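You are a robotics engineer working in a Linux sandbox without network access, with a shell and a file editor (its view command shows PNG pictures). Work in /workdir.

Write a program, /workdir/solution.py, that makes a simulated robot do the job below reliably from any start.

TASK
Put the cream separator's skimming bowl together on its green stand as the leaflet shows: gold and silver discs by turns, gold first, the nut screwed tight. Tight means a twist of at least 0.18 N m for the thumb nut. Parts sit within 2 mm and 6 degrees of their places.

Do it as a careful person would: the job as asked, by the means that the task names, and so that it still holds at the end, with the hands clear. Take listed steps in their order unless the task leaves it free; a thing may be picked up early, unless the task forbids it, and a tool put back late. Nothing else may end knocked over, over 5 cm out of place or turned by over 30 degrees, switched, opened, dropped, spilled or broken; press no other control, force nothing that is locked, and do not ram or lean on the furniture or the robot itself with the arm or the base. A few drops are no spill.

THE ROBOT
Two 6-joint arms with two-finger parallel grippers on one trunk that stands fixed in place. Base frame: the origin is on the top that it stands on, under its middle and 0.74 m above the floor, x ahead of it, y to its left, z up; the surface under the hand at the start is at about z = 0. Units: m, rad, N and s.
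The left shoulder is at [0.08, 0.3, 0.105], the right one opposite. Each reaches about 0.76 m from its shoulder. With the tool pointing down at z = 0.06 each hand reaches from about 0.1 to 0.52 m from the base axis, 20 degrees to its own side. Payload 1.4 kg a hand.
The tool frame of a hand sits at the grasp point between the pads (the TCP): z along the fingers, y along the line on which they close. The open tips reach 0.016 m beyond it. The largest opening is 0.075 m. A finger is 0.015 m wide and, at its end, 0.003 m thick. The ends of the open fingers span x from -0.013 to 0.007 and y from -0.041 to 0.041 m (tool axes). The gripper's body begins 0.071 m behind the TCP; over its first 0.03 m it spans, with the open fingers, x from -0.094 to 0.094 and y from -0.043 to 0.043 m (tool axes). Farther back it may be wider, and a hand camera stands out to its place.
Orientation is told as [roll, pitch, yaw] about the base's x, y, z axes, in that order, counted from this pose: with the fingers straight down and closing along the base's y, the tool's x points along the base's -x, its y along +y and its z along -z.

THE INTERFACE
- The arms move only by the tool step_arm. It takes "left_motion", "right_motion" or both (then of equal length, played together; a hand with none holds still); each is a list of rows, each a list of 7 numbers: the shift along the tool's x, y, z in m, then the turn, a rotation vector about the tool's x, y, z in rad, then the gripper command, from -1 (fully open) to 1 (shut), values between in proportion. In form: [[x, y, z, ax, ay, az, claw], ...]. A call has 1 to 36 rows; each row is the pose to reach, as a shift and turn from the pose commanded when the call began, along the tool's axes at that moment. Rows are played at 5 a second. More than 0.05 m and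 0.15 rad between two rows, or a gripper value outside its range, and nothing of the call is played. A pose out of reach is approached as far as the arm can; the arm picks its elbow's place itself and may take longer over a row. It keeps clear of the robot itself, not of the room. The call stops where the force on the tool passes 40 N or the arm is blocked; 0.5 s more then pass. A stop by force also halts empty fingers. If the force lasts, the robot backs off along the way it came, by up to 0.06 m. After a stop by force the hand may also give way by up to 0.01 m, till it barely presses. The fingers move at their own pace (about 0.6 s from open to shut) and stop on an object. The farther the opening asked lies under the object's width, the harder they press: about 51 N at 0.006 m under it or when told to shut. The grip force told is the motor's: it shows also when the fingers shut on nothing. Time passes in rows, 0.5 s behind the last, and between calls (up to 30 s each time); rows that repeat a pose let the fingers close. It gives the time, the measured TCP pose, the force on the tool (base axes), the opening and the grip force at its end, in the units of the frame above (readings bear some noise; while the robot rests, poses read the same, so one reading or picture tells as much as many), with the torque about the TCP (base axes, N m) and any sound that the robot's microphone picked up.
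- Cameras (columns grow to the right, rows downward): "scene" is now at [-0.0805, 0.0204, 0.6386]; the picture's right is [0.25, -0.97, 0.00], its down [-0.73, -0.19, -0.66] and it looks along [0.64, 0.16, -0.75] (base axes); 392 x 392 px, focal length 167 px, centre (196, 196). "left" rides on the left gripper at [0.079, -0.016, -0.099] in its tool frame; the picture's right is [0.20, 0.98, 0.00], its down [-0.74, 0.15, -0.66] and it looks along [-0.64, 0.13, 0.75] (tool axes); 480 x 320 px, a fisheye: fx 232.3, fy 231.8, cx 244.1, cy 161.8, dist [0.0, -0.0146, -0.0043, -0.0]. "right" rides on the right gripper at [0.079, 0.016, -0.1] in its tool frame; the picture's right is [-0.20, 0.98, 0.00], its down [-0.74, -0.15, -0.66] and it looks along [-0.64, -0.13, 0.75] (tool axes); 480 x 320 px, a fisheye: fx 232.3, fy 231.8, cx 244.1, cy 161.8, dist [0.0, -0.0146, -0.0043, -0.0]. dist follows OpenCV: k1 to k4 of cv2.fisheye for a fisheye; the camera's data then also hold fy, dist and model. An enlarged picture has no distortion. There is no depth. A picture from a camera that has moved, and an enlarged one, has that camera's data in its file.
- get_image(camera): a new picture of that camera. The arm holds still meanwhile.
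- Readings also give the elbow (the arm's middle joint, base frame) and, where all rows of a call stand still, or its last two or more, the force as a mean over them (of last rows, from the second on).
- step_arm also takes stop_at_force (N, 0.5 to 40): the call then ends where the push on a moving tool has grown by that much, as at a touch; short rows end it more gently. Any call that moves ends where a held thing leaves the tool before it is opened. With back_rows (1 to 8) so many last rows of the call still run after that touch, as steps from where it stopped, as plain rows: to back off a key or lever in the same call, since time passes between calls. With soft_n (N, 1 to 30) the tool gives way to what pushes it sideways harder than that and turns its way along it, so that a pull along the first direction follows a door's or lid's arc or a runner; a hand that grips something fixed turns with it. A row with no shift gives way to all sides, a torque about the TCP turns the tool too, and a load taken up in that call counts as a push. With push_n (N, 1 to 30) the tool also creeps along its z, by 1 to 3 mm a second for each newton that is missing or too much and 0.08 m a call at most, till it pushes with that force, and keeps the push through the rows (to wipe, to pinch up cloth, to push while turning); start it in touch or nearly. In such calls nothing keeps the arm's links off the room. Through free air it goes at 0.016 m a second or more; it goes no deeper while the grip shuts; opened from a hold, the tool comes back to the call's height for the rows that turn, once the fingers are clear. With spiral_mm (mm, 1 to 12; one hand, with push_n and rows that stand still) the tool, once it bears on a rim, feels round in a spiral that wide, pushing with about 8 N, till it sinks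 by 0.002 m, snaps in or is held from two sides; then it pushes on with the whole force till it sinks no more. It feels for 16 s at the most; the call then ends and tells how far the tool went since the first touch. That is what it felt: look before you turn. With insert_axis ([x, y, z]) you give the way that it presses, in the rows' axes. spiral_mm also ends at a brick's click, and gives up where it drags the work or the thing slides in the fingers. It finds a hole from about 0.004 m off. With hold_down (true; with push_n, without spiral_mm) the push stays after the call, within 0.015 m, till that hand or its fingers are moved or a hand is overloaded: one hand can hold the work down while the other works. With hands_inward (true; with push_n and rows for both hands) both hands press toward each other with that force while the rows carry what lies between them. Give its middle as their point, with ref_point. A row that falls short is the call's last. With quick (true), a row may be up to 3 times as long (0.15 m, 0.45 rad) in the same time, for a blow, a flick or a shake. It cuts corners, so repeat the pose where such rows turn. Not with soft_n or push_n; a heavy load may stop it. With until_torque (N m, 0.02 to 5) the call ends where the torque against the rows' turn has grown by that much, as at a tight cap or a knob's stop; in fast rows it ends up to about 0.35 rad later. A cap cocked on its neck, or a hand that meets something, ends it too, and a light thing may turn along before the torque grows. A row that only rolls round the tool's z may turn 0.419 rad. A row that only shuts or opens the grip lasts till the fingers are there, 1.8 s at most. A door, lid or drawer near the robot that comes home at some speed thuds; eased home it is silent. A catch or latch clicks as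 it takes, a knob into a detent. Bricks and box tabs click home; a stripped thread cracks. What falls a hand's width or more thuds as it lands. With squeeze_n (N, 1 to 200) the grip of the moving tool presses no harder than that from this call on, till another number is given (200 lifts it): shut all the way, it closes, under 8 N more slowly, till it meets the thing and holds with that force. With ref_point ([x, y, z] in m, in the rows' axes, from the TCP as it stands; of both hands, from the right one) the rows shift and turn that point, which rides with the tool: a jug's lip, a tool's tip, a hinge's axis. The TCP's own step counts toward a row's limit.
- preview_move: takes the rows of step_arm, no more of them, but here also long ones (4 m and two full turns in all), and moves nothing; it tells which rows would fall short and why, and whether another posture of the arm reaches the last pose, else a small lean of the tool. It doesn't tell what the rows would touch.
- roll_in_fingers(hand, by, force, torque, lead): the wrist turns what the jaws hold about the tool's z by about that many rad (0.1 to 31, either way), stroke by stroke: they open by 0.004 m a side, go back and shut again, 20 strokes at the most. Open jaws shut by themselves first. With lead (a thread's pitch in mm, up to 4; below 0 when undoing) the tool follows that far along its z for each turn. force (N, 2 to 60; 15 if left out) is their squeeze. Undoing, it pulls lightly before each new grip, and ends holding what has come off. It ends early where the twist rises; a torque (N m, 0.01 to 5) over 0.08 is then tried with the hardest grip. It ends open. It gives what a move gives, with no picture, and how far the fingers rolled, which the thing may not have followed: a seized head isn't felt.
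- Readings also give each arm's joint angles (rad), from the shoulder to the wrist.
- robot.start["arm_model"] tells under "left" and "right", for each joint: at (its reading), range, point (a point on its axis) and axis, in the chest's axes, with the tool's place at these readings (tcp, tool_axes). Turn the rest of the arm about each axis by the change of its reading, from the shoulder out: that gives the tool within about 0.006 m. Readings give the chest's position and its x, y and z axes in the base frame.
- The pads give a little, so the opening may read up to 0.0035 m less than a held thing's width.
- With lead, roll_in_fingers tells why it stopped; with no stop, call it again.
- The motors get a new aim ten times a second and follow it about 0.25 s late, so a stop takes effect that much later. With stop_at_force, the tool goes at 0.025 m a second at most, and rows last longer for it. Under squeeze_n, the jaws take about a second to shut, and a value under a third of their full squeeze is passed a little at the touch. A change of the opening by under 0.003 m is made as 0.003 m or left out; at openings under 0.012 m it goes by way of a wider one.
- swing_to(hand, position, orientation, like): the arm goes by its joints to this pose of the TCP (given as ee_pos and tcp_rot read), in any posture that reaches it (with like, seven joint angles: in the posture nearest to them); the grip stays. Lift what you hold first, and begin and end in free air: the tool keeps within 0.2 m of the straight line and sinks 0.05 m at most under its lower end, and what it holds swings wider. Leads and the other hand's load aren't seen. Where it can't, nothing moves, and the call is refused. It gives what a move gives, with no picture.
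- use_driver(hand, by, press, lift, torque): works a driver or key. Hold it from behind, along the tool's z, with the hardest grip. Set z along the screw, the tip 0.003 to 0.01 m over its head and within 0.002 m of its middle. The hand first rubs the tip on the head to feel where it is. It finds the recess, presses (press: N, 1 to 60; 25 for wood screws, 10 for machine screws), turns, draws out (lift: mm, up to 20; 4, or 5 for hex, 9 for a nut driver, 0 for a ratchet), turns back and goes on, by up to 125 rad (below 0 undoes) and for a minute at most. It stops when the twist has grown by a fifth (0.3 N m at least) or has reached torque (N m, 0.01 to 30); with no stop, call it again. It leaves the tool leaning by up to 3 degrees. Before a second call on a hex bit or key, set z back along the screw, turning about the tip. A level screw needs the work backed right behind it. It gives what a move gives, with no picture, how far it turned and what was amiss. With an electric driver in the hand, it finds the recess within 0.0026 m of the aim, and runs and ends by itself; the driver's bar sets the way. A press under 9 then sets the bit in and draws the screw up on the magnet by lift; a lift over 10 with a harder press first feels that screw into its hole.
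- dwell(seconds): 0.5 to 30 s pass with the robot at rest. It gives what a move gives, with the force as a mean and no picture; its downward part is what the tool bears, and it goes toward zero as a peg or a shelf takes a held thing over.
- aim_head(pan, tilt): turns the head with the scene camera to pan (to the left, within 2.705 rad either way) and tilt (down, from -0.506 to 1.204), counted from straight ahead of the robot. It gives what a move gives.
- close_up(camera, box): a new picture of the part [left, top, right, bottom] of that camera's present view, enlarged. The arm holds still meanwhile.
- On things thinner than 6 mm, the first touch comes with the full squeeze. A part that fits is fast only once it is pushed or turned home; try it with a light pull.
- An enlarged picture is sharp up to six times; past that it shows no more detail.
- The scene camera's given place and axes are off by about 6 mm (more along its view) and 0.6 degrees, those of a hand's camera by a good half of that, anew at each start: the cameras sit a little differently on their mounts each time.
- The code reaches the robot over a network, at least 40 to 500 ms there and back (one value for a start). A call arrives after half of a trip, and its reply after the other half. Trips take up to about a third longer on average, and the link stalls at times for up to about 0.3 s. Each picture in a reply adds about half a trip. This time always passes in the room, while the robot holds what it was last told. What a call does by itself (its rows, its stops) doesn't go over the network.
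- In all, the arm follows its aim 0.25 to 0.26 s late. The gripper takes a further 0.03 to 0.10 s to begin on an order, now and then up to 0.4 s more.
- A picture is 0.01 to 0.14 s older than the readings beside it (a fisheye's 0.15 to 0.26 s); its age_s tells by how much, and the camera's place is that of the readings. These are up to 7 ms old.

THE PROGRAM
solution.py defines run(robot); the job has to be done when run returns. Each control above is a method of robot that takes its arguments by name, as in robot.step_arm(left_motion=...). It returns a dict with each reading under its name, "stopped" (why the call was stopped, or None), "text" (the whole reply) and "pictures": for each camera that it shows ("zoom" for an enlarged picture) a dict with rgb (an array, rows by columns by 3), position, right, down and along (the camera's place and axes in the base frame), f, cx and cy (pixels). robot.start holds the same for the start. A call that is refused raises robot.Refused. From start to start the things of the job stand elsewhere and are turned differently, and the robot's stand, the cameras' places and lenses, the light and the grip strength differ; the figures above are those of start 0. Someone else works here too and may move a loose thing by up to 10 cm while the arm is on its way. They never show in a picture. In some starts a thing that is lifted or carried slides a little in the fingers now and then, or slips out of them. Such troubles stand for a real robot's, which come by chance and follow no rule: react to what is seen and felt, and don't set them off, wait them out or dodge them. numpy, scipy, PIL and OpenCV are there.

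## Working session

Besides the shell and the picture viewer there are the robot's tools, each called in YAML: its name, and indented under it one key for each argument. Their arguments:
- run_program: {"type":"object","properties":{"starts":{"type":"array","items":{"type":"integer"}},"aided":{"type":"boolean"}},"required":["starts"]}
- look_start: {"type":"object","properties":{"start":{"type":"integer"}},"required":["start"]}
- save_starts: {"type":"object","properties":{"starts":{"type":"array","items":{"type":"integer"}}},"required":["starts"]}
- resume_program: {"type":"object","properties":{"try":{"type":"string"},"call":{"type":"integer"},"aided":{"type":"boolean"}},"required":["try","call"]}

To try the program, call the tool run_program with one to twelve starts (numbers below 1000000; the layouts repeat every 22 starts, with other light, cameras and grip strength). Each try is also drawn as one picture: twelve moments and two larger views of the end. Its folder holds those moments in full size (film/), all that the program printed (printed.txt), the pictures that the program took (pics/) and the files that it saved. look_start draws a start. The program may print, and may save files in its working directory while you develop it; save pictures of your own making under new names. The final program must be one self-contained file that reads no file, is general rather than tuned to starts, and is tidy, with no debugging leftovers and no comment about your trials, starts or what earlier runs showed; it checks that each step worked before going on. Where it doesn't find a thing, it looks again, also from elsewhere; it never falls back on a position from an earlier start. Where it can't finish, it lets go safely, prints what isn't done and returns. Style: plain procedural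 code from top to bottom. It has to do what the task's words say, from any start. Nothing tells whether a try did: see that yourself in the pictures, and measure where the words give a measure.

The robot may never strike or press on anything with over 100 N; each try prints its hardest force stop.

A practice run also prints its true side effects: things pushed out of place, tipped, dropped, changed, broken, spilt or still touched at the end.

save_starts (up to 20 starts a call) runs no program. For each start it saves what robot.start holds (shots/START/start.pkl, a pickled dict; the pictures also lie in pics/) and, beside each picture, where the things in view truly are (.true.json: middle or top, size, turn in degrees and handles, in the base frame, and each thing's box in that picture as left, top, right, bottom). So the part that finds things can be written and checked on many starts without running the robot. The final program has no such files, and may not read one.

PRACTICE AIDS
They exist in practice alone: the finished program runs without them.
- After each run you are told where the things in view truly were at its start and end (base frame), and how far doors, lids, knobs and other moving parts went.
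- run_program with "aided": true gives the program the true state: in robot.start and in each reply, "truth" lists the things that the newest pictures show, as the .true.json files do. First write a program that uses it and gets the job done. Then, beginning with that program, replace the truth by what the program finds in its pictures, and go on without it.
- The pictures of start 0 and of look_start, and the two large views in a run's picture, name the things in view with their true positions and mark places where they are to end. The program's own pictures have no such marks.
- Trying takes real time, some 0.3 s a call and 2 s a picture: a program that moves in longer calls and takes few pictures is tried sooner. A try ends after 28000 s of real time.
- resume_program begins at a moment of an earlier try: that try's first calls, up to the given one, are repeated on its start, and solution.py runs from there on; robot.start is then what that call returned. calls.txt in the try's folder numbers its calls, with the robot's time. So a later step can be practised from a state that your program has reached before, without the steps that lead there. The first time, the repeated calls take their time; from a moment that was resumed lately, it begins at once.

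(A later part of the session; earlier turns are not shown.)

```bash
cd /workdir && cat src/c_vis.py src/d_look.py
```

```text
# ---------------------------------------------------------------- laying a profile on a picture

def hidden_by(body, points, eye):
    """Which points the body hides from the eye."""
    axes = frame_about(body["axis"], eye - body["foot"])
    p = (points - body["foot"]) @ axes * 1e3
    d = unit((eye - points) @ axes)
    shape = np.array(body["shape"])
    (r0, z0), (r1, z1) = shape[:-1, :2].T, shape[1:, :2].T
    nr, nz = z1 - z0, r0 - r1
    k = nr * r0 + nz * z0 - nz * p[:, 2:]
    m = nz * d[:, 2:]
    a = nr ** 2 * (d[:, :1] ** 2 + d[:, 1:2] ** 2) - m * m
    b = nr ** 2 * (p[:, :1] * d[:, :1] + p[:, 1:2] * d[:, 1:2]) + k * m
    c = nr ** 2 * (p[:, :1] ** 2 + p[:, 1:2] ** 2) - k * k
    square = np.where(nr == 0, 0.0, b * b - a * c)
    hidden = np.zeros(len(points), bool)
    for sign in (-1, 1):
        t = (-b + sign * np.sqrt(np.abs(square))) / (a + 1e-12)
        r = np.hypot(p[:, :1] + t * d[:, :1], p[:, 1:2] + t * d[:, 1:2])
        along = ((r - r0) * (r1 - r0) + (p[:, 2:] + t * d[:, 2:] - z0) * nr) / (nr ** 2 + nz ** 2)
        hidden |= ((square >= 0) & (t > 0.4) & (along >= 0) & (along <= 1) & ((k - m * t) * nr >= 0)).any(axis=1)
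    return hidden


def outline(body, eye, spacing=2.0):
    """The body's visible edges: points, their directions, weights and places in the profile."""
    axes = frame_about(body["axis"], eye - body["foot"])
    far, _, high = (eye - body["foot"]) @ axes * 1e3
    shape = np.array(body["shape"], float)
    rows = []
    for i, (r, z, weight) in enumerate(shape):
        if weight > 0:
            n = max(12, int(2 * np.pi * r / spacing))
            a = (np.arange(n) + 0.5) * 2 * np.pi / n
            rows.append(np.column_stack([r * np.cos(a), r * np.sin(a), 0 * a + z, -np.sin(a), np.cos(a), 0 * a, 0 * a + weight, 0 * a + i]))
    for i, ((r0, z0, _), (r1, z1, _)) in enumerate(zip(shape, shape[1:])):
        if not z1 > z0:
            continue
        n = int(np.hypot(r1 - r0, z1 - z0) / spacing)
        cos = (r0 - (r0 - r1) * (high - z0) / (z1 - z0)) / max(far, 1e-6)
        if abs(cos) < 1 and n > 0:
            s = (np.arange(n) + 0.5) / n
            r = r0 + s * (r1 - r0) + 0.01
            for sin in (np.sqrt(1 - cos * cos), -np.sqrt(1 - cos * cos)):
                way = unit(np.array([(r1 - r0) * cos, (r1 - r0) * sin, z1 - z0]))
                rows.append(np.column_stack([r * cos, r * sin, z0 + s * (z1 - z0), np.tile(way, (n, 1)), 0 * s + 1, i + s]))
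    rows = np.vstack(rows)
    points = rows[:, :3] @ axes.T * 1e-3 + body["foot"]
    seen = ~hidden_by(body, points, eye)
    return points[seen], rows[seen, 3:6] @ axes.T, rows[seen, 6], rows[seen, 7]


def make_view(pic, camera):
    """A close-up with its camera's place, made ready for edge searches."""
    tone = np.sqrt(pic["rgb"].astype(np.float32) / 255 + 0.01)
    return {"rgb": pic["rgb"], "tone": cv2.GaussianBlur(tone, (0, 0), 0.7), "f": pic["f"],
            "centre": np.array([pic["cx"], pic["cy"]]) - 0.5, "eye": camera[:3, 3], "axes": camera[:3, :3],
            "free": np.ones(tone.shape[:2], bool)}


def project(view, points):
    v = (points - view["eye"]) @ view["axes"]
    return v[..., :2] / np.maximum(v[..., 2:], 1e-3) * view["f"] + view["centre"]


def edges_in_view(view, body, others=(), spacing=2.0):
    points, ways, weights, places = outline(body, view["eye"], spacing)
    pixels = project(view, points)
    size = len(view["free"])
    keep = ((pixels > 3) & (pixels < size - 4)).all(axis=1)
    keep[keep] = view["free"][pixels[keep, 1].astype(int), pixels[keep, 0].astype(int)]
    for other in others:
        keep &= ~hidden_by(other, points, view["eye"])
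    points, pixels = points[keep], pixels[keep]
    tangents = unit(project(view, points + 1e-4 * ways[keep]) - pixels)
    return points, pixels, tangents[:, ::-1] * [1, -1], weights[keep], places[keep]


def edge_peaks(view, pixels, normals, reach):
    """Offsets and strengths of the picture's edges along each normal."""
    steps = np.arange(-reach - 2, reach + 3, dtype=np.float32)
    line = pixels[:, None] + steps[:, None] * normals[:, None]
    side = normals[:, None, ::-1] * [1, -1]
    tone = sum(cv2.remap(view["tone"], (line + s * side).astype(np.float32), None, cv2.INTER_LINEAR, borderMode=cv2.BORDER_REPLICATE)
               for s in (-2, 0, 2)) / 3
    slope = np.linalg.norm(tone[:, 2:] - tone[:, :-2], axis=2)
    before, here, after = slope[:, :-2], slope[:, 1:-1], slope[:, 2:]
    peak = (here > before) & (here >= after)
    offsets = steps[2:-2] + np.where(peak, 0.5 * (before - after) / np.minimum(before - 2 * here + after, -1e-9), 0)
    return offsets, peak * here ** 2 / (here ** 2 + 0.04 ** 2)


def pixel_slopes(view, points, normals):
    """How far each edge moves along its normal (pixels) for each metre that its point moves."""
    v = (points - view["eye"]) @ view["axes"]
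    g = np.column_stack([normals, -(normals * v[:, :2]).sum(axis=1) / v[:, 2]]) * view["f"] / v[:, 2:]
    return g @ view["axes"].T


def fit_body(view, body, others=(), blur=6.0, shift=0.02, tilt=0.15, spacing=2.0):
    """The pose near the given one that lays the body's edges on the picture's, with a score from 0 to 1."""
    first, body = body, dict(body, score=0.0)
    prior = np.diag([shift ** -2] * 3 + [tilt ** -2] * 3)
    for sigma in (blur, blur / 2.5, 1.2):
        points, pixels, normals, weights, _ = edges_in_view(view, body, others, spacing)
        if len(points) < 20:
            return body
        offsets, strengths = edge_peaks(view, pixels, normals, int(2.5 * sigma) + 2)
        g = pixel_slopes(view, points, normals)
        slopes = np.hstack([g, np.cross(points - body["foot"], g)])
        gone = np.r_[body["foot"] - first["foot"], np.cross(first["axis"], body["axis"])]
        step = np.zeros(6)
        for s in sigma * np.array([1, 1, 0.85, 0.7, 0.6, 0.6]):
            match = strengths * np.exp(-0.5 * ((offsets - (slopes @ step)[:, None]) / s) ** 2)
            share = match * (weights / (match.sum(axis=1) + 0.15))[:, None] / (8 * s * s)
            info = slopes.T @ (slopes * share.sum(axis=1)[:, None]) + prior
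            step = np.linalg.solve(info, slopes.T @ (share * offsets).sum(axis=1) - prior @ gone)
        body["foot"] = body["foot"] + step[:3]
        body["axis"] = turn(step[3:]) @ body["axis"]
    match = strengths * np.exp(-0.5 * ((offsets - (slopes @ step)[:, None]) / 1.0) ** 2)
    body["score"] = float(weights @ match.max(axis=1) / weights.sum())
    body["seen"] = float(weights.sum() * spacing)
    body["info"] = info
    return body


def direction_maps(view, shrink):
    """For eight directions, how much each pixel of the shrunk picture looks like an edge across it."""
    if shrink not in view:
        small = cv2.resize(view["tone"], None, fx=1 / shrink, fy=1 / shrink, interpolation=cv2.INTER_AREA)
        gx, gy = cv2.Sobel(small, cv2.CV_32F, 1, 0) / 4, cv2.Sobel(small, cv2.CV_32F, 0, 1) / 4
        xx, xy, yy = (gx * gx).sum(axis=2), (gx * gy).sum(axis=2), (gy * gy).sum(axis=2)
        maps = []
        for a in np.arange(8) * np.pi / 8:
            across = np.cos(a) ** 2 * xx + np.sin(2 * a) * xy + np.sin(a) ** 2 * yy
            maps.append(cv2.GaussianBlur((across / (xx + yy + 1e-9)) ** 3 * across / (across + 0.06 ** 2), (0, 0), 0.7))
        view[shrink] = np.array(maps, np.float32)
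    return view[shrink]


def likely_shifts(view, body, others, reach, count):
    """The best few guesses of the body's pose, shifted across the view by up to reach."""
    depth = (body["foot"] - view["eye"]) @ view["axes"][:, 2]
    scale = view["f"] / depth
    shrink = max(1, int(round(scale * 0.0011)))
    n = int(reach * scale / shrink) + 1
    maps = np.pad(direction_maps(view, shrink), ((0, 0), (n, n + 1), (n, n + 1)))
    _, pixels, normals, weights, _ = edges_in_view(view, body, others, 3.0)
    bins = np.round(np.arctan2(normals[:, 1], normals[:, 0]) * 8 / np.pi).astype(int) % 8
    total = np.zeros((2 * n + 1, 2 * n + 1), np.float32)
    for (u, v), k, weight in zip(((pixels + 0.5) / shrink).astype(int), bins, weights):
        total += weight * maps[k, v:v + 2 * n + 1, u:u + 2 * n + 1]
    rows, cols = np.nonzero(total == cv2.dilate(total, np.ones((5, 5), np.uint8)))
    best = np.argsort(-total[rows, cols])[:count]
    return [dict(body, foot=body["foot"] + view["axes"][:, :2] @ [cols[i] - n, rows[i] - n] * shrink / scale,
                 rough=total[rows[i], cols[i]] / max(weights.sum(), 1)) for i in best]


# ---------------------------------------------------------------- looking with a hand's camera

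def finger_points(width):
    """For each finger and each of its sections, the section's corners in the tool's frame."""
    return np.array([[[(x, side * (width * 500 + out), z) for x in (x0, x1) for out in (0, thick)]
                      for z, x0, x1, thick in FINGER] for side in (-1, 1)]) * 1e-3


def close_up(robot, arm, points, margin):
    """An enlarged picture from the hand's camera that takes in these points."""
    camera, (f, centre) = tool_pose(arm) @ arm["mount"], arm["lens"]
    rays = unit((points - camera[:3, 3]) @ camera[:3, :3])
    pixels = unit(rays[:, :2]) * np.arccos(rays[:, 2:]) * f + centre
    low = np.clip(pixels.min(axis=0) - margin, 0, [440, 280])
    high = np.clip(pixels.max(axis=0) + margin, low + 40, [480, 320])
    picture = robot.close_up(camera=arm["hand"], box=[int(n) for n in (*low, *high)])["pictures"]["zoom"]
    arm["joints"] = joints_for(arm["hand"], camera_pose(picture) @ np.linalg.inv(arm["given_mount"]))
    if arm["settled"]:
        arm["lag"] = np.clip(joints_for(arm["hand"], arm["aim"]) - arm["joints"], -0.025, 0.025)
    return picture


def look(robot, arm, bodies, margin=12):
    """A view of these bodies, with the fingers masked out."""
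    picture = close_up(robot, arm, np.vstack([surface_points(body) for body in bodies]), margin)
    tool = tool_pose(arm)
    view = make_view(picture, tool @ arm["mount"])
    free = np.ones(view["free"].shape, np.uint8)
    for sections in project(view, carried(tool, finger_points(arm["width"]))):
        for pair in zip(sections, sections[1:]):
            hull = cv2.convexHull(np.clip(np.vstack(pair), -5000, 5000).astype(np.int32))
            cv2.fillConvexPoly(free, hull, 0)
    view["free"] = cv2.erode(free, np.ones((7, 7), np.uint8)) > 0
    return view


def find_fingertips(robot, arm):
    """Corrects the camera's place on the hand by where it sees the open fingertips; tells whether it saw them."""
    points, ways = [], []
    for side in (-1, 1):
        tip = FINGERTIP * [1e-3, side * 1e-3, 1e-3] + [0, side * WIDEST / 2, 0]
        for a, b in zip(tip, tip[1:]):
            count = max(2, int(np.linalg.norm(b - a) / 0.0008))
            points += [a + (b - a) * (k + 0.5) / count for k in range(count)]
            ways += [unit(b - a)] * count
    points, ways = np.array(points), np.array(ways)
    view = make_view(close_up(robot, arm, carried(tool_pose(arm), points), 18), arm["given_mount"])
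    fits = []
    for shift in [np.array([x, y, 0]) for x in np.arange(-2, 3) * 0.004 for y in np.arange(-2, 3) * 0.004]:
        for sigma in (8, 5, 2.5, 1.2, 1.2):
            pixels = project(view, points + shift)
            normals = unit(project(view, points + shift + 1e-4 * ways) - pixels)[:, ::-1] * [1, -1]
            offsets, strengths = edge_peaks(view, pixels, normals, int(2.5 * sigma) + 2)
            slopes = pixel_slopes(view, points + shift, normals)
            match = strengths * np.exp(-0.5 * (offsets / sigma) ** 2)
            share = match / (match.sum(axis=1, keepdims=True) + 0.15) / (8 * sigma ** 2)
            info = slopes.T @ (slopes * share.sum(axis=1, keepdims=True)) + np.eye(3) / 0.005 ** 2
            shift = shift + np.linalg.solve(info, slopes.T @ (share * offsets).sum(axis=1) - shift / 0.005 ** 2)
        fits.append((match.max(axis=1).mean(), shift))
    score, shift = max(fits, key=lambda fit: fit[0])
    if score > 0.65:
        arm["mount"] = shifted(arm["given_mount"], -shift)
    return score > 0.65


def refine_body(view, body, others=(), shift=0.02, tilt=0.15):
    """Fits again from a little higher and lower, as two edges close together are easily mistaken for each other."""
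    fits = [fit_body(view, dict(body, foot=body["foot"] + body["axis"] * rise), others, 2.5, shift, tilt)
            for rise in (-0.001, 0, 0.001)]
    return max(fits, key=lambda fit: fit["score"])


def find_body(view, body, others=(), reach=0.01, tilts=(0.0,), tilt=0.15):
    """The best fit of the body within reach of where it is thought to be."""
    fits = []
    for depth in np.linspace(-1, 1, 3 if reach > 0.012 else 1) * 0.012 * (reach > 0.012):
        for lean in [turn([t * np.cos(a), t * np.sin(a), 0]) for t in tilts for a in np.arange(4 if t else 1) * np.pi / 2]:
            guess = dict(body, foot=body["foot"] + unit(body["foot"] - view["eye"]) * depth, axis=lean @ body["axis"])
            fits += [fit_body(view, start, others, 8.0, tilt=tilt) for start in likely_shifts(view, guess, others, reach, 2)]
    return refine_body(view, max(fits, key=lambda fit: fit["score"], default=body), others, tilt=tilt)


def learn_offsets(arm, body, known):
    """Corrects the joints' readings by a sighting of a thing that stands still, and gives the thing's new pose.

    known holds the thing's place as the head saw it, and its height if it stands upright on something."""
    hand, seen = arm["hand"], moved(np.linalg.inv(tool_pose(arm)), body)
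    arm["sightings"].append((arm["joints"], seen, known))

    def misfit(offsets):
        errors, places = [offsets / 0.03], {}
        for joints, sighting, thing in arm["sightings"][-30:]:
            world = moved(pose_at(hand, joints + offsets), sighting)
            places.setdefault(thing[:2], []).append(world["foot"][:2])
            if thing[2] is not None:
                errors += [world["axis"][:2] / 0.012, [(world["foot"][2] - thing[2]) / 0.001]]
        for place, found in places.items():
            errors += [(found - np.mean(found, axis=0)).ravel() / 0.001, (np.mean(found, axis=0) - place) / 0.008]
        return np.concatenate(errors)

    arm["offsets"] = least_squares(misfit, arm["offsets"], loss="soft_l1", f_scale=2.0, x_scale=0.03, max_nfev=6).x
    return moved(tool_pose(arm), seen)
```

```bash
cd /workdir && cat src/f_plan.py src/g_steps.py
```

```text
# ---------------------------------------------------------------- planning grips

# For each kind of part: its width where it is gripped, the opening to come down with, the top of the gripped band, the
# heights that the fingertips may take (the deepest first), and the squeeze.
GRIPS = {
    "ring": {"width": 0.064, "opening": 0.075, "band": 0.004, "tips": (-0.002, 0.0), "squeeze": 20},
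    "distributor": {"width": 0.021, "opening": 0.042, "band": 0.05, "tips": (0.018, 0.03), "squeeze": 25},
    "disc": {"width": 0.054, "opening": 0.065, "band": 0.0015, "tips": (-0.005, -0.003, -0.0015, 0.0), "squeeze": 20},
    "divider": {"width": 0.027, "opening": 0.045, "band": 0.028, "tips": (0.016,), "squeeze": 20},
    "hood": {"width": 0.063, "opening": 0.075, "band": 0.036, "tips": (0.01, 0.02), "squeeze": 30},
    "nut": {"width": 0.0294, "opening": 0.045, "band": 0.012, "tips": (0.003,), "squeeze": 20},
}
LEANS = np.radians([10, 15, 20, 25, 30, 35, 40, 45, 50])
OVER_SPINDLE = SPINDLE_TOP + 0.008


def hand_points(opening, width):
    """Points on the fingers, open and closed, on the gripper's body and on its camera, in the tool's frame."""
    fingers = finger_points(opening)
    points = [fingers.reshape(-1, 3), (fingers[:, :, :2] + fingers[:, :, 2:]).reshape(-1, 3) / 2,
              finger_points(width)[:, :2].reshape(-1, 3)]
    points.append([(x, y, z) for x in (-0.09, -0.04, 0.012) for y in (-0.045, 0, 0.045) for z in (-0.071, -0.13)])
    points.append([(x, y, z) for x in (0.06, 0.08, 0.098) for y in (-0.033, -0.011, 0.011, 0.033) for z in (-0.085, -0.12)])
    return np.vstack(points)


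def solid(points):
    """The planes that bound these points."""
    return np.unique(ConvexHull(points).equations.round(5), axis=0)


def block_points(block):
    """The corners of a block that stands on the table."""
    corners = np.array([(x, y, z) for x in (-0.5, 0.5) for y in (-0.5, 0.5) for z in (-1, 1)]) * block["size"]
    return corners @ turn_about(2, block["yaw"]).T + [*block["middle"], 0]


def ground_solid(block):
    """A surface that the fingertips may touch but not enter: touching it counts as being well clear."""
    planes = solid(block_points(block))
    top = planes[:, 2] > 0.5
    planes[top] = 3 * planes[top] + [0, 0, 0, 0.004]
    return planes[planes[:, 2] > -0.5]


def obstacles_near(scene, place, part=None):
    """What the hand has to keep clear of around this place."""
    near = [thing for thing in scene["parts"] + scene["pegs"]
            if thing is not part and np.linalg.norm(thing["foot"][:2] - place[:2]) < 0.19]
    solids = [np.array([[0, 0, 3, 0.004]])] + [ground_solid(block) for block in scene["blocks"]]
    solids += [solid(surface_points(thing)) for thing in near] + scene["walls"]
    if np.linalg.norm(scene["stand"]["foot"][:2] - place[:2]) > 0.02:
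        solids.append(solid(surface_points(scene["stand"])))
    return solids


def clearance(solids, points):
    """How far the points of each pose stay from the nearest solid."""
    return np.min([(points @ planes[:, :3].T + planes[:, 3]).max(axis=-1).min(axis=-1) for planes in solids], axis=0)


def grip_pose(part, grip):
    """The tool's pose for a grip: its yaw about the part's axis, its lean, and the fingertips' height on the part."""
    yaw, lean, tips = grip
    depth = GRIPS[part["kind"]]["band"] - tips
    ahead = min(0.004, depth * (1 / np.tan(lean) - np.tan(lean)) / 2)
    frame = frame_about(part["axis"], [np.cos(yaw), np.sin(yaw), 0])
    axes = frame @ tool_axes(0, lean)
    return make_pose(part["foot"] + frame @ [-ahead, 0, tips] - axes @ CORNER, axes)


def placing_pose(held, stand, yaw, height):
    """The tool's pose that has the held part in line with the spindle, with its foot at this height."""
    forward = -np.cross([0, 1, 0], held["axis"])
    axes = frame_about(stand["axis"], [np.cos(yaw), np.sin(yaw), 0]) @ frame_about(held["axis"], -forward).T
    return make_pose(stand["foot"] + stand["axis"] * height - axes @ held["foot"], axes)


def plan_placing(arm, scene, held, lowest):
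    """The best yaw to put a held part on with, and how good it is; below zero where there is none."""
    stand, grip = scene["stand"], GRIPS[held["kind"]]
    outward = np.arctan2(stand["foot"][1] - 0.3 * SIDE[arm["hand"]], stand["foot"][0] - 0.06)
    yaws = outward + np.radians(np.arange(-45, 46, 15))
    room = [min(joint_room(arm, placing_pose(held, stand, yaw, height)) for height in (OVER_SPINDLE, lowest)) for yaw in yaws]
    points = hand_points(grip["opening"], grip["width"])
    clear = clearance(obstacles_near(scene, stand["foot"], held.get("source")),
                      np.array([carried(placing_pose(held, stand, yaw, lowest), points) for yaw in yaws]))
    merit = np.minimum(np.minimum((np.array(room) - 0.03) / 0.1, (clear - 0.003) / 0.008), 1) - 0.05 * np.abs(yaws - outward)
    return yaws[merit.argmax()], merit.max()


def plan_grip(arm, scene, part, lowest, last=None):
    """The best grip of this hand that also serves to put the part on, and how good it is."""
    rules = GRIPS[part["kind"]]
    outward = np.arctan2(part["foot"][1] - 0.3 * SIDE[arm["hand"]], part["foot"][0] - 0.06)
    grips, merits, poses = [], [], []
    for lean in LEANS:
        held = moved(np.linalg.inv(grip_pose(part, (outward, lean, rules["tips"][0]))), dict(part, source=part))
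        placing = plan_placing(arm, scene, held, lowest)[1]
        for yaw in outward + np.radians(np.arange(-100, 101, 10)) if placing > 0 else ():
            pose = grip_pose(part, (yaw, lean, rules["tips"][0]))
            room = min(joint_room(arm, pose), joint_room(arm, shifted(pose, 0.05 * UP)))
            change = abs(yaw - outward) if last is None else abs(yaw - last[0]) + abs(lean - last[1])
            for rank, tips in enumerate(rules["tips"] if room > 0.04 else ()):
                grips.append((yaw, lean, tips))
                poses.append(grip_pose(part, grips[-1]))
                merits.append(placing + min(room / 0.15, 1) - lean - 0.15 * change - 0.2 * rank)
    if not grips:
        return None, -np.inf
    points = hand_points(rules["opening"], rules["width"])
    clear = clearance(obstacles_near(scene, part["foot"], part), np.array([carried(pose, points) for pose in poses]))
    merits = merits + np.minimum(clear - 0.004, 0) / 0.002
    return grips[merits.argmax()], merits.max()


# ---------------------------------------------------------------- taking a part and putting it on

TRAVEL_HEIGHT = 0.15


def raised(arm, pose, height=TRAVEL_HEIGHT):
    """The pose lifted to this height, leaning outward as far as it takes to reach it."""
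    across = unit(np.cross(pose[:3, 3] - [0.06, 0.3 * SIDE[arm["hand"]], 0], UP))
    for lean in np.arange(0, 1, 0.03):
        high = make_pose([*pose[:2, 3], max(height, pose[2, 3])], turn(across * lean) @ pose[:3, :3])
        if joint_room(arm, high) > 0.04:
            break
    return high


def travel(robot, arm, goal, height=TRAVEL_HEIGHT):
    """Goes to the goal over the top of everything on the table."""
    here = tool_pose(arm)
    poses = [raised(arm, here, height)] if here[2, 3] < height - 0.01 else []
    poses += [raised(arm, goal, height)] if goal[2, 3] < height - 0.01 else []
    return settle_at(robot, arm, goal, poses)


def rest_pose(hand):
    return make_pose([0.24, 0.5 * SIDE[hand], 0.2], tool_axes(0.85 * SIDE[hand], 0.2))


def height_of(kind):
    return max(z for _, z, _ in PROFILES[kind]) * 1e-3


def assembly(scene):
    """The stand with what shows of the parts that are on it, as one body."""
    placed, gap = scene["placed"], [(np.nan, np.nan, 0)]
    shown = placed[-1:] + [(kind, z) for kind, z in placed[:-1] if kind == "distributor" and placed[-1][0] != "hood"]
    shape = list(PROFILES["stand"])
    for kind, height in shown:
        shape += gap + [(r, z + height * 1e3, weight) for r, z, weight in PROFILES[kind]]
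    discs = [height * 1e3 for kind, height in placed if kind in ("disc", "divider")]
    if len(discs) > 1 and placed[-1][0] != "hood":
        shape += gap + [(0, discs[0], 0), (26.9, discs[0], 0), (26.9, discs[-1], 0), (0, discs[-1], 0)]
    return dict(scene["stand"], shape=shape)


def resting(part):
    """The part at the height of the surface that it evidently rests on."""
    low = part["foot"][2] - GRIPS[part["kind"]]["width"] / 2 * np.sin(tilt_of(part)) * (tilt_of(part) > 0.06)
    levels = np.array([0, BOARD_TOP, 0.017 if part["kind"] == "ring" else 0.018])
    level = levels[np.abs(levels - low).argmin()]
    return dict(part, foot=part["foot"] + UP * (level - low), axis=part["axis"] if tilt_of(part) > 0.06 else UP)


def sight_part(robot, arm, scene, part, guess, reach):
    """Finds the part with the hand's camera; gives its pose, or None if it is not there."""
    view = look(robot, arm, [guess], 12 + reach * 1500)
    others = [dict(other, foot=other["foot"] + guess["foot"] - part["foot"]) for other in scene["parts"]
              if other is not part and np.linalg.norm(other["foot"] - part["foot"]) < 0.1]
    found = find_body(view, guess, others, reach, (0, 0.2) if reach > 0.012 else (0,))
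    trace("sight", arm, view, [found], guess=guess)  #dev
    if found["score"] < 0.5:
        return None
    upright = tilt_of(part) < 0.03
    return learn_offsets(arm, found, (*part["foot"][:2], part["foot"][2] if upright else None))


def take(robot, arm, scene, part, grip):
    """Grips the part and lifts it; gives its pose in the tool's frame, or None."""
    rules = GRIPS[part["kind"]]
    rise = max(0.045, height_of(part["kind"]) + 0.018 - grip[2])
    arm["opening"] = rules["opening"]
    travel(robot, arm, shifted(grip_pose(part, grip), UP * rise))
    found = sight_part(robot, arm, scene, part, part, 0.025)
    if found is None:
        return None
    above = shifted(grip_pose(found, grip), UP * rise)
    near = shifted(grip_pose(found, grip), UP * 0.012)
    settle_at(robot, arm, near, [above] + upright_line(above, near, 0.02)[:-1])
    for _ in range(3):
        found = sight_part(robot, arm, scene, part, found, 0.006)
        if found is None:
            return None
        goal = grip_pose(found, grip)
        miss = (goal - tool_pose(arm))[:2, 3]
        trace("miss", arm, miss=miss * 1e3)  #dev
        if np.linalg.norm(miss) < 0.0015:
            break
        settle_at(robot, arm, shifted(goal, UP * 0.012))
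    goal = shifted(goal, -UP * 0.003 * (grip[2] > -0.004 and part["kind"] == "disc"))
    move(robot, arm, upright_line(tool_pose(arm), goal, 0.006))
    trace("down", arm, err=step_between(goal, tool_pose(arm)) * 1e3)  #dev
    snap(robot, arm, [found], "down")  #dev
    set_fingers(robot, arm, 0.058 if part["kind"] == "ring" else 0.0, squeeze_n=rules["squeeze"])
    trace("shut", arm)  #dev
    snap(robot, arm, [found], "shut")  #dev
    if abs(arm["width"] - rules["width"]) > 0.006 and part["kind"] != "ring":
        return None
    here = tool_pose(arm)
    if not move(robot, arm, upright_line(here, shifted(here, UP * 0.04), 0.012)):
        return None
    snap(robot, arm, [moved(tool_pose(arm) @ np.linalg.inv(here), found)], "lifted")  #dev
    held = dict(moved(np.linalg.inv(here), found), source=part)
    return dict(held, foot=held["foot"] * [1, 0, 1])


def sight_both(robot, arm, scene, held, stand, reach):
    """Finds the held part and the stand in one picture; gives both, or None for what is not seen."""
    part = moved(tool_pose(arm), held)
    view = look(robot, arm, [part, stand], 6 + reach * 700)
    part = find_body(view, moved(tool_pose(arm), held), [stand], 0.006)
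    found = find_body(view, stand, [part], reach, tilt=0.05)
    trace("both", arm, view, [part, found], guess=stand)  #dev
    if held["kind"] != "ring":
        held = moved(np.linalg.inv(tool_pose(arm)), part) if part["score"] > 0.4 else None
    if found["score"] < 0.4:
        return held, None
    return held, learn_offsets(arm, found, (*scene["stand"]["foot"][:2], 0.0))


def put_on(robot, arm, scene, held, levels, release):
    """Lines the held part up with the spindle at each of the levels, lowers it and lets it go."""
    kind, stand = held["kind"], dict(assembly(scene), foot=arm.get("stand", scene["stand"]["foot"]))
    yaw, _ = plan_placing(arm, scene, held, release)
    goal = placing_pose(held, stand, yaw, OVER_SPINDLE)
    travel(robot, arm, goal, goal[2, 3])
    reach = 0.008 if "stand" in arm else 0.025
    for height, meeting, tolerance in levels:
        if height < OVER_SPINDLE - 0.005:
            goal = placing_pose(held, upright, yaw, height)
            settle_at(robot, arm, goal, upright_line(tool_pose(arm), goal, 0.012)[:-1])
        for _ in range(5):
            held, stand = sight_both(robot, arm, scene, held, stand, reach)
            if held is None or stand is None:
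                return False
            reach, part = 0.006, moved(tool_pose(arm), held)
            upright = dict(stand, foot=stand["foot"] + (stand["axis"] - UP) * meeting, axis=UP)
            miss = (part["foot"] - upright["foot"])[:2]
            trace("line up", arm, miss=miss * 1e3, z=(part["foot"] - upright["foot"])[2] * 1e3, tilt=np.degrees(part["axis"][:2]), foot=held["foot"] * 1e3)  #dev
            if np.linalg.norm(miss) < tolerance and tilt_of(part) < 0.035:
                break
            settle_at(robot, arm, placing_pose(held, upright, yaw, height))
    arm["stand"] = upright["foot"]
    goal = placing_pose(held, upright, yaw, release)
    if kind == "nut":  #dev
        keep((scene, arm, held, upright, yaw))  #dev
        return True  #dev
    middle = shifted(goal, UP * max(0.0, height - release - 0.016))
    move(robot, arm, upright_line(tool_pose(arm), middle, 0.004) + upright_line(middle, goal, 0.01))
    trace("lowered", arm, err=step_between(goal, tool_pose(arm)) * 1e3)  #dev
    snap(robot, arm, [moved(tool_pose(arm), held), stand], "lowered")  #dev
    set_fingers(robot, arm, min(WIDEST, GRIPS[kind]["width"] + 0.01))
    here = tool_pose(arm)
    move(robot, arm, upright_line(here, shifted(here, UP * 0.04), 0.015))
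    return True
```

```bash
cd /workdir && cat devtools.py solution.py build.py show.py lg.sh tools_m.py
```

```text
import json,glob,pickle,time
import numpy as np, cv2
import core
from core import *
KIND={'plain disc':'disc','studded disc':'disc','dividing disc':'divider','distributor':'distributor','bowl hood':'hood','thumb nut':'nut','rubber ring':'ring','bowl stand':'stand'}
def truth_of(s):
    T={}
    for f in glob.glob(f'/workdir/shots/{s}/pics/*.true.json'):
        j=json.load(open(f));j=j['things'] if isinstance(j,dict) else j
        for o in j: T[(o['name'],tuple(o['centre']))]=o
    return list(T.values())
PEGS={'disc board':[(x,y) for x in(-.09,0,.09) for y in(-.045,.045)],'hood board':[(x,.086) for x in(-.09,0,.09)]}
def scene_from_truth(T):
    S=dict(parts=[],pegs=[],blocks=[],walls=[])
    for o in T:
        if o['name'] in PEGS:
            a=np.radians(o['yaw']+90);R=turn_about(2,a);c=np.array([*o['centre'][:2],BOARD_TOP])
            S['blocks'].append(dict(middle=c[:2],yaw=a,size=np.array([o['size'][1],o['size'][0],BOARD_TOP])))
            S['pegs']+=[make_body('peg',c+R@[*p,0]) for p in PEGS[o['name']]]
            if o['name']=='hood board':
                for y in(-.016,.008): S['blocks'].append(dict(middle=(c+R@[-.09,y,0])[:2],yaw=a,size=np.array([.085,.006,.017])))
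    boards=[b for b in S['blocks'] if b['size'][0]>.2]
    for o in T:
        if o['name']=='bowl stand':
            S['stand']=make_body('stand',[*o['centre'][:2],0]);S['blocks'].append(dict(middle=np.array(o['centre'][:2]),yaw=np.radians(o['yaw']),size=np.array([.15,.11,.01])))
        elif o['name'] in KIND:
            k=KIND[o['name']];H=max(p[1] for p in PROFILES[k])*1e-3;c=np.array(o['centre']);ax=UP
            if o['tilt']>2:
                best=None
                for b in boards:
                    R=turn_about(2,b['yaw'])[:2,:2];l=(c[:2]-b['middle'])@R;e=np.abs(l)-b['size'][:2]/2
                    d=np.sign(l)*(np.maximum(e,0) if (e>0).all() else (e==e.max()))
                    if best is None or abs(e.max())<best[0]: best=abs(e.max()),unit(R@d)
                t=np.radians(o['tilt']);ax=np.array([*(best[1]*np.sin(t)),np.cos(t)])
            b=make_body(k,c-ax*H/2,ax);b['colour']={'plain disc':'silver','studded disc':'gold'}.get(o['name']);b['name']=o['name']
            low=b['foot'][2]-PROFILES[k][1][0]*1e-3*np.sin(tilt_of(b));lv=np.array([0,.008,.017 if k=='ring' else .018])
            b['foot'][2]+=lv[np.abs(lv-low).argmin()]-low
            S['parts'].append(b)
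    return S
def draw(view,bodies,scale=2):
    im=cv2.resize(view["rgb"],None,fx=scale,fy=scale,interpolation=cv2.INTER_CUBIC)
    for b in bodies:
        for u in edges_in_view(view,b,[o for o in bodies if o is not b],2.5)[1]:
            cv2.circle(im,tuple(int(round(x)) for x in ((u+.5)*scale-.5)*16),16,(0,255,255),-1,cv2.LINE_AA,4)
    cv2.putText(im,' '.join('%.2f'%b.get('score',0) for b in bodies),(5,30),0,1.1,(255,0,255),3)
    return im
def montage(ims,cols,path,size=None):
    size=size or max(i.shape[0] for i in ims)
    ims=[cv2.resize(i,(size,size),interpolation=cv2.INTER_AREA) for i in ims]
    ims+=[ims[0]*0]*(-len(ims)%cols)
    cv2.imwrite(path,np.vstack([np.hstack(ims[k:k+cols]) for k in range(0,len(ims),cols)])[...,::-1])

class Spy:
    """logs every call"""
    def __init__(s,robot):
        s.r=robot;s.start=robot.start;s.Refused=robot.Refused;s.calls=[];s.views=[];s.n=0;s.last=robot.start;s.truth=robot.start.get('truth');s.pic=None
        s.f=open('log.txt','w');core.trace=s.trace;core.snap=s.snap;core.keep=s.keep;s.t0=time.process_time()
    def __getattr__(s,name):
        def call(**k):
            r=getattr(s.r,name)(**k);s.n+=1
            s.calls.append((name,k,{a:b for a,b in r.items() if a!='pictures'}))
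            if 'clock' in r and name!='close_up': s.last=r
            if r.get('truth'): s.truth=r['truth']
            if r.get('stopped'): s.say('STOPPED',r['stopped'])
            extra=[l for l in r['text'].splitlines() if not l.startswith(('clock','left','right','chest','head','pictures','truth','zoom')) and l.strip()]
            if extra and name!='close_up': s.say('TEXT',' | '.join(extra)[:300])
            return r
        return call
    def say(s,*a): print(f"[{s.n} {s.last.get('clock')}]",*a,file=s.f,flush=True)
    def trace(s,tag,arm=None,view=None,bodies=(),guess=None,**k):
        o=[tag]
        if arm:
            h=arm['hand'];o+=[h[0].upper()]
            if view is None:
                o+=['w%.1f g%.0f'%(arm['width']*1e3,arm['force']),'F',s.last.get(h+'_contact_force'),'lag',np.round((arm['aim']-pose_at(h,arm['joints']))[:3,3]*1e3,1)]
        for b in bodies: o+=[b['kind'],'%.2f'%b.get('score',0)]
        if guess is not None: o+=['d',np.round((bodies[-1]['foot']-guess['foot'])*1e3,1),'ax',np.round(np.degrees(bodies[-1]['axis'][:2]),1)]
        for a,b in k.items(): o+=[a,np.round(b,1) if not isinstance(b,str) else b]
        if view is not None:
            o.insert(0,f'v{len(s.views)}')
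            s.views.append(dict(tag=tag,n=s.n,view={a:view[a] for a in('rgb','f','centre','eye','axes')},bodies=[{a:c for a,c in b.items() if a not in('source','info')} for b in bodies],guess=guess,truth=s.truth,arm=arm and {a:arm[a] for a in('hand','joints','offsets','mount','aim','width')}))
        s.say(*o)
    def snap(s,robot,arm,bodies,tag):
        if getattr(s,'snaps',True): s.trace(tag,arm,look(robot,arm,bodies),bodies)
    def keep(s,state):
        pickle.dump(state,open(f'state{s.n}.pkl','wb'));s.say('STATE')
    def save(s):
        s.say('cpu',round(time.process_time()-s.t0,1))
        pickle.dump(dict(calls=s.calls,views=s.views),open('log.pkl','wb'))
def review(e):
    v=e['view'];w=make_view(dict(rgb=v['rgb'],f=v['f'],cx=v['centre'][0]+.5,cy=v['centre'][1]+.5),make_pose(v['eye'],v['axes']));return w
def which_layout(robot):
    p=[o['centre'][:2] for o in robot.start['truth'] if o['name']=='bowl stand'][0]
    return min(range(20),key=lambda s:np.linalg.norm(np.array([o['centre'][:2] for o in truth_of(s) if o['name']=='bowl stand'][0])-p))
import sys; sys.path.insert(0,'/workdir')
from devtools import *
import traceback
def body(robot):
    s=which_layout(robot);S=scene_from_truth(truth_of(s));S['placed']=[]
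    arms={h:make_arm(robot,h) for h in SIDE}
    for h,a in arms.items():
        move(robot,a,[make_pose([.25,.25*SIDE[h],.17],tool_axes(0,.1))]*2)
        robot.say(h,find_fingertips(robot,a),np.round((a['mount']-a['given_mount'])[:3,3]*1e3,1))
        move(robot,a,[rest_pose(h)])
    P=lambda k:[p for p in S['parts'] if p['kind']==k]
    if s==7: todo=P('ring')+P('distributor')+sorted(P('disc'),key=lambda p:p['foot'][2])[:4]
    else: todo=P('ring')+P('hood')+P('nut')
    last=None;z=.044
    for p in todo:
        k=p['kind']
        levels,rel,seat={'ring':([(.129,.04,.004),(.056,.04,.001)],.048,.036),'distributor':([(.127,.121,.001)],.046,.041),'disc':([(.129,.121,.003),(.094,.099,.0012)],z+.009,z),
            'hood':([(.129,.121,.002),(.082,.121,.001)],.046,.041),'nut':([(.126,.121,.0007)],.119,.108)}[k]
        r=[(plan_grip(a,S,p,rel),a) for a in arms.values()];(g,m),a=max(r,key=lambda x:x[0][1])
        if last is not None and last is not a: travel(robot,last,rest_pose(last['hand']))
        last=a;robot.say('PART',k,p['colour'],np.round(p['foot'],3),round(np.degrees(tilt_of(p))),a['hand'],np.round(np.degrees(g[:2])),g[2],round(m,2));robot.keep((S,arms))
        held=take(robot,a,S,p,g)
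        if held is not None and put_on(robot,a,S,held,levels,rel):
            if k=='nut': break
            S['parts']=[q for q in S['parts'] if q is not p];S['placed'].append((k,seat));z+=.0036*(k=='disc')
            robot.snap(robot,a,[assembly(S)],'after')
            robot.say('truth',[(o['name'],o['centre'],o['tilt'],o.get('foot_top_z')) for o in robot.truth if o['name']==p['name'] and np.linalg.norm(np.array(o['centre'][:2])-S['stand']['foot'][:2])<.03],np.round(np.degrees(a['offsets']),1))
        else:
            robot.say('FAILED');set_fingers(robot,a,.075)
def run(robot):
    spy=Spy(robot)
    try: body(spy)
    except Exception: spy.say(traceback.format_exc())
    spy.save()
import glob,sys
src=''.join(open(f).read() for f in sorted(glob.glob('/workdir/src/[a-z]_*.py')))
open('/workdir/core.py','w').write(src)
open('/workdir/final.py','w').write(''.join(l for l in src.splitlines(True) if not l.rstrip().endswith('#dev')))
# show.py run_dir idx-spec [cols size plain]
import sys; from devtools import *
L=pickle.load(open(glob.glob(f'runs/{sys.argv[1]}*')[0]+'/log.pkl','rb'))['views'];idx=[]
for p in sys.argv[2].split(','):
    a=p.split('-');idx+=list(range(int(a[0]),min(len(L),int(a[-1])+1)))
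cols=int(sys.argv[3]) if len(sys.argv)>3 else 5;size=int(sys.argv[4]) if len(sys.argv)>4 else 320
ims=[]
for i in idx:
    e=L[i];im=draw(review(e),[] if len(sys.argv)>5 else e['bodies']);cv2.putText(im,f"{i} {e['tag']}",(5,im.shape[0]-15),0,1.3,(255,255,0),3);ims.append(im)
montage(ims,cols,'tmp/a.png',size)
#!/bin/bash
# lg.sh run [grep pattern]
grep -v -E "STATE|TEXT stopped" runs/$1*/log.txt | grep -E "${2:-.}" | sed -E 's/ F \[[^]]*\]//; s/  +/ /g; s/\[ /[/g; s/ \]/]/g' | cut -c1-${3:-170}
import sys, numpy as np
from PIL import Image
# montage: out cols scale files...
out, cols, scale = sys.argv[1], int(sys.argv[2]), float(sys.argv[3])
ims=[Image.open(f).convert('RGB') for f in sys.argv[4:]]
ims=[i.resize((int(i.width*scale),int(i.height*scale)),Image.LANCZOS) for i in ims]
w=max(i.width for i in ims); h=max(i.height for i in ims)
rows=(len(ims)+cols-1)//cols
M=Image.new('RGB',(w*cols,h*rows))
for k,i in enumerate(ims): M.paste(i,((k%cols)*w,(k//cols)*h))
M.save(out)
```

View /workdir/start0/pics/000_scene.png

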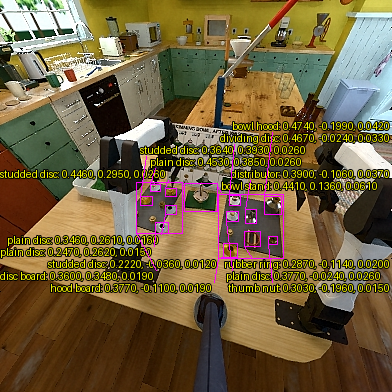

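```bash
cd /workdir && python -c "
import pickle,cv2,numpy as np
L=pickle.load(open('runs/005_start0/log.pkl','rb'))
print(type(L),len(L))
for e in L[:12]:
    print({k:(v if not hasattr(v,'shape') else v.shape) for k,v in e.items() if k not in ('truth','pic','reply')} if isinstance(e,dict) else type(e))
" | cut -c1-400; ./lg.sh 010_start2 | tail -50
```

```text
<class 'list'> 19
{'tag': 'survey', 'cam': 'scene', 'box': [85, 151, 176, 242], 'state': {'stopped': None, 'text': 'clock: 5.5\nleft_ee_pos: [0.2408, 0.5019, 0.1998]\nleft_tcp_rot: [0.005, -0.203, 0.857]\nleft_contact_force: [-0.1, -0.8, -3.1]\nleft_mean force: [-0.94, -0.77, -2.29]\nleft_wrist_torque: [0.07, 0.03, 0.06]\nleft_gripper_width: 0.0751\nleft_gripper_force: 0.1\nleft_joint angles: [-0.838, 0.019, 0.0, 1
{'tag': 'survey', 'cam': 'scene', 'box': [144, 151, 234, 242], 'state': {'stopped': None, 'text': 'clock: 5.5\nleft_ee_pos: [0.2408, 0.5019, 0.1998]\nleft_tcp_rot: [0.005, -0.203, 0.857]\nleft_contact_force: [-0.1, -0.8, -3.1]\nleft_mean force: [-0.94, -0.77, -2.29]\nleft_wrist_torque: [0.07, 0.03, 0.06]\nleft_gripper_width: 0.0751\nleft_gripper_force: 0.1\nleft_joint angles: [-0.838, 0.019, 0.0, 
{'tag': 'survey', 'cam': 'scene', 'box': [202, 151, 293, 242], 'state': {'stopped': None, 'text': 'clock: 5.5\nleft_ee_pos: [0.2408, 0.5019, 0.1998]\nleft_tcp_rot: [0.005, -0.203, 0.857]\nleft_contact_force: [-0.1, -0.8, -3.1]\nleft_mean force: [-0.94, -0.77, -2.29]\nleft_wrist_torque: [0.07, 0.03, 0.06]\nleft_gripper_width: 0.0751\nleft_gripper_force: 0.1\nleft_joint angles: [-0.838, 0.019, 0.0, 
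{'tag': 'fingers', 'cam': 'left', 'box': [150, 80, 340, 240], 'state': {'stopped': None, 'text': 'clock: 5.5\nleft_ee_pos: [0.2408, 0.5019, 0.1998]\nleft_tcp_rot: [0.005, -0.203, 0.857]\nleft_contact_force: [-0.1, -0.8, -3.1]\nleft_mean force: [-0.94, -0.77, -2.29]\nleft_wrist_torque: [0.07, 0.03, 0.06]\nleft_gripper_width: 0.0751\nleft_gripper_force: 0.1\nleft_joint angles: [-0.838, 0.019, 0.0, 1
{'tag': 'fingers', 'cam': 'right', 'box': [150, 80, 340, 240], 'state': {'stopped': None, 'text': 'clock: 5.5\nleft_ee_pos: [0.2408, 0.5019, 0.1998]\nleft_tcp_rot: [0.005, -0.203, 0.857]\nleft_contact_force: [-0.1, -0.8, -3.1]\nleft_mean force: [-0.94, -0.77, -2.29]\nleft_wrist_torque: [0.07, 0.03, 0.06]\nleft_gripper_width: 0.0751\nleft_gripper_force: 0.1\nleft_joint angles: [-0.838, 0.019, 0.0, 
{'tag': 'studded disc', 'cam': 'left', 'box': [183, 0, 319, 133], 'state': {'stopped': None, 'text': "clock: 12.7\nleft_ee_pos: [0.2277, 0.3961, 0.1005]\nleft_tcp_rot: [-0.002, -0.347, 0.173]\nleft_contact_force: [2.0, 3.0, 1.6]\nleft_wrist_torque: [-0.02, 0.07, 0.05]\nleft_gripper_width: 0.0751\nleft_gripper_force: 0.0\nleft_joint angles: [-0.55, -0.457, 0.0, 2.267, 1.007, 1.443, -0.358]\nleft_el
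{'tag': 'plain disc', 'cam': 'right', 'box': [184, 25, 321, 162], 'state': {'stopped': None, 'text': "clock: 12.7\nleft_ee_pos: [0.2277, 0.3961, 0.1005]\nleft_tcp_rot: [-0.002, -0.347, 0.173]\nleft_contact_force: [2.0, 3.0, 1.6]\nleft_wrist_torque: [-0.02, 0.07, 0.05]\nleft_gripper_width: 0.0751\nleft_gripper_force: 0.0\nleft_joint angles: [-0.55, -0.457, 0.0, 2.267, 1.007, 1.443, -0.358]\nleft_el
{'tag': 'studded disc', 'cam': 'left', 'box': [178, 14, 318, 153], 'state': {'stopped': None, 'text': "clock: 14.7\nleft_ee_pos: [0.3647, 0.393, 0.0983]\nleft_tcp_rot: [-0.005, -0.176, -0.031]\nleft_contact_force: [-4.2, -0.8, -2.8]\nleft_wrist_torque: [-0.03, -0.05, -0.05]\nleft_gripper_width: 0.0751\nleft_gripper_force: 0.1\nleft_joint angles: [-0.284, 0.187, 0.0, 1.712, 1.079, 1.511, -0.312]\nl
{'tag': 'dividing disc', 'cam': 'right', 'box': [178, 7, 322, 152], 'state': {'stopped': None, 'text': "clock: 14.7\nleft_ee_pos: [0.3647, 0.393, 0.0983]\nleft_tcp_rot: [-0.005, -0.176, -0.031]\nleft_contact_force: [-4.2, -0.8, -2.8]\nleft_wrist_torque: [-0.03, -0.05, -0.05]\nleft_gripper_width: 0.0751\nleft_gripper_force: 0.1\nleft_joint angles: [-0.284, 0.187, 0.0, 1.712, 1.079, 1.511, -0.312]\n
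{'tag': 'plain disc', 'cam': 'left', 'box': [181, 11, 320, 150], 'state': {'stopped': None, 'text': "clock: 17.5\nleft_ee_pos: [0.4548, 0.3848, 0.1009]\nleft_tcp_rot: [-0.011, -0.185, 0.602]\nleft_contact_force: [-5.0, -1.2, -1.4]\nleft_wrist_torque: [-0.05, -0.06, -0.06]\nleft_gripper_width: 0.0751\nleft_gripper_force: 0.0\nleft_joint angles: [-0.227, 0.515, 0.0, 1.255, 1.196, 1.627, 0.368]\nleft
{'tag': 'studded disc', 'cam': 'right', 'box': [168, 0, 302, 132], 'state': {'stopped': None, 'text': "clock: 17.5\nleft_ee_pos: [0.4548, 0.3848, 0.1009]\nleft_tcp_rot: [-0.011, -0.185, 0.602]\nleft_contact_force: [-5.0, -1.2, -1.4]\nleft_wrist_torque: [-0.05, -0.06, -0.06]\nleft_gripper_width: 0.0751\nleft_gripper_force: 0.0\nleft_joint angles: [-0.227, 0.515, 0.0, 1.255, 1.196, 1.627, 0.368]\nle
{'tag': 'studded disc', 'cam': 'left', 'box': [176, 12, 317, 153], 'state': {'stopped': None, 'text': "clock: 20.4\nleft_ee_pos: [0.4436, 0.2964, 0.0973]\nleft_tcp_rot: [0.005, -0.244, -0.201]\nleft_contact_force: [5.6, 0.5, 2.2]\nleft_wrist_torque: [0.01, 0.07, 0.06]\nleft_gripper_width: 0.0751\nleft_gripper_force: 0.0\nleft_joint angles: [0.012, 0.374, 0.0, 1.477, 1.051, 1.531, -0.182]\nleft_elb
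[24 33.0] line up R w57.1 g0 lag [0.6 1.3 0.6] miss [-0.2 -1.] z 54.2 tilt [0.2 0.] foot [0.5 -0. 15.1]
[26 35.0] v9 both R ring 0.30 stand 0.80 d [-0.2 -0.2 -0.3] ax [-0. -0.5]
[26 35.0] line up R w57.1 g0 lag [0.3 1.4 -1.2] miss [0.4 0.2] z 58.1 tilt [-0.1 0.] foot [0.5 -0. 15.1]
[27 36.9] lowered R w57.1 g0 lag [2.1 1.9 0.9] err [2.2 0.9 1.4 -1.3 5.8 -5.3]
[28 36.9] v10 lowered R ring 0.79 stand 0.80
[31 39.7] v11 after R stand 0.00
[31 39.7] truth [] [0.3 1.1 -1.1 0.8 1.9 -0.2]
[31 39.7] PART hood None [0.48 -0.293 0.008] 0 right [1. 25.] 0.01 1.56
[33 44.3] v12 sight R hood 0.78 d [3.2 -3.1 -2.7] ax [0.4 0.5]
[35 47.2] v13 sight R hood 0.84 d [0. 0. -1.1] ax [0.6 0.4]
[35 47.2] miss R w74.1 g0 lag [1.7 0. -0.6] miss [0.8 0.3]
[36 48.9] down R w74.1 g0 lag [0.6 -0.2 -1.2] err [-1.2 0.2 -0.1 1.2 -2.7 -0.4]
[37 48.9] v14 down R hood 0.84
[38 51.0] shut R w62.1 g30 lag [0.5 -0. -1.3]
[39 51.0] v15 shut R hood 0.84
[41 52.8] v16 lifted R hood 0.84
[43 57.0] v17 both R hood 0.83 stand 0.67 d [0.7 1.8 2.] ax [-0. -0.6]
[43 57.0] line up R w61.6 g28 lag [3.2 1.7 4.] miss [-3.6 -1.8] z 122.4 tilt [0.9 0.8] foot [8.6 -0.1 25.8]
[45 59.0] v18 both R hood 0.82 stand 0.67 d [3.2 4. 4.6] ax [-0.5 -1.2]
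[45 59.0] line up R w61.6 g27 lag [1.1 0.8 1.3] miss [0.4 -1.5] z 127.2 tilt [-0.5 -0.2] foot [8.5 -0.1 25.8]
[47 61.5] v19 both R hood 0.81 stand 0.66 d [-3.3 -3.2 -4.3] ax [0.4 -0.4]
[47 61.5] line up R w61.6 g27 lag [4. 3.3 5.6] miss [-1.6 -1.1] z 81.9 tilt [0.8 0.8] foot [8.5 -0.2 25.8]
[49 63.5] v20 both R hood 0.82 stand 0.66 d [-0.4 0. -0.5] ax [0.5 -0.3]
[49 63.5] line up R w61.6 g28 lag [3. 3.6 3.] miss [1.4 -0.2] z 85.3 tilt [-0.4 -0.2] foot [8.6 -0.2 25.8]
[51 65.4] v21 both R hood 0.83 stand 0.66 d [0.4 0.2 -0.6] ax [0.3 -0.3]
[51 65.4] line up R w61.6 g28 lag [2.6 2.7 1.9] miss [0.3 0.8] z 83.7 tilt [-0.1 -0.2] foot [8.5 -0.2 25.8]
[52 68.2] lowered R w61.6 g27 lag [4.4 4. 4.] err [2.7 0.3 1. 0.4 10. 0.4]
[53 68.2] v22 lowered R hood 0.83 stand 0.66
[56 71.0] v23 after R stand 0.00
[56 71.0] truth [('bowl hood', [0.402, 0.05, 0.07], 0, [0.036, 0.103])] [0.5 1.4 -1.5 1.1 1.8 -0.7]
[56 71.0] PART nut None [0.312 -0.273 0.008] 0 right [6. 25.] 0.003 1.56
[58 75.6] v24 sight R nut 0.80 d [1.2 -2.4 3.] ax [0.8 0.5]
[60 78.0] v25 sight R nut 0.77 d [-0.3 0.4 -0.8] ax [0.9 0.6]
[60 78.0] miss R w44.7 g0 lag [1.2 -0.3 -0.4] miss [0.1 0.3]
[61 79.7] down R w44.7 g0 lag [1.5 -0. -1.] err [0.2 -0.2 -0.7 0.9 0.9 -1.5]
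[62 79.7] v26 down R nut 0.77
[63 81.9] shut R w29.4 g16 lag [1.5 0.2 0.5]
[64 81.9] v27 shut R nut 0.77
[66 83.8] v28 lifted R nut 0.77
[68 88.0] v29 both R nut 0.80 stand 0.57 d [-1.5 -0.5 -4.8] ax [-0. -0.4]
[68 88.0] line up R w28.9 g16 lag [1.9 1.8 3.9] miss [2.1 1.6] z 128.3 tilt [0.4 -0.] foot [1.3 0.1 21.2]
[70 90.0] v30 both R nut 0.85 stand 0.49 d [3. 2. 5.1] ax [-3.1 -2.9]
[70 90.0] line up R w28.9 g17 lag [2.1 2.7 3.1] miss [3.3 2.2] z 122.2 tilt [0. 0.3] foot [1.4 0.1 21.]
[72 91.9] v31 both R nut 0.86 stand 0.50 d [0. 0.5 -0.] ax [-3. -2.9]
[72 91.9] line up R w28.9 g16 lag [1. 2.1 2.6] miss [1.2 0.5] z 126.5 tilt [-0.1 -0.2] foot [1.3 0.1 21.1]
[74 93.8] v32 both R nut 0.85 stand 0.50 d [0.3 -0.6 -0.4] ax [-2.9 -2.7]
[74 93.8] line up R w28.9 g17 lag [1.1 1.7 2.] miss [-0.4 0.8] z 127.1 tilt [-0. -0.] foot [1.4 0.1 21.]
[76 95.7] v33 both R nut 0.87 stand 0.50 d [-0.2 0.8 0.6] ax [-2.9 -2.7]
[76 95.7] line up R w28.9 g16 lag [1.9 1.6 3.7] miss [-0.6 -0.8] z 123.7 tilt [0.4 0.4] foot [1.5 0.1 21.]
[77 97.7] cpu 4.2
```

```bash
cd /workdir && python -c "
import pickle,cv2,numpy as np
L=pickle.load(open('runs/005_start0/log.pkl','rb'))
print(L[0].keys())
ims=[]
for s in (0,7):
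    L=pickle.load(open(f'runs/005_start{s}/log.pkl','rb'))
    ims.append(np.hstack([e['pic']['rgb'] if 'pic' in e else e['rgb'] for e in L[:3]]))
cv2.imwrite('tmp/b.png',np.vstack(ims)[...,::-1]); print(ims[0].shape)
"; python show.py 010_start2 17,19,22,29,30,33 3 480
```

```text
dict_keys(['tag', 'cam', 'box', 'state', 'pic', 'truth'])
(392, 1176, 3)
```

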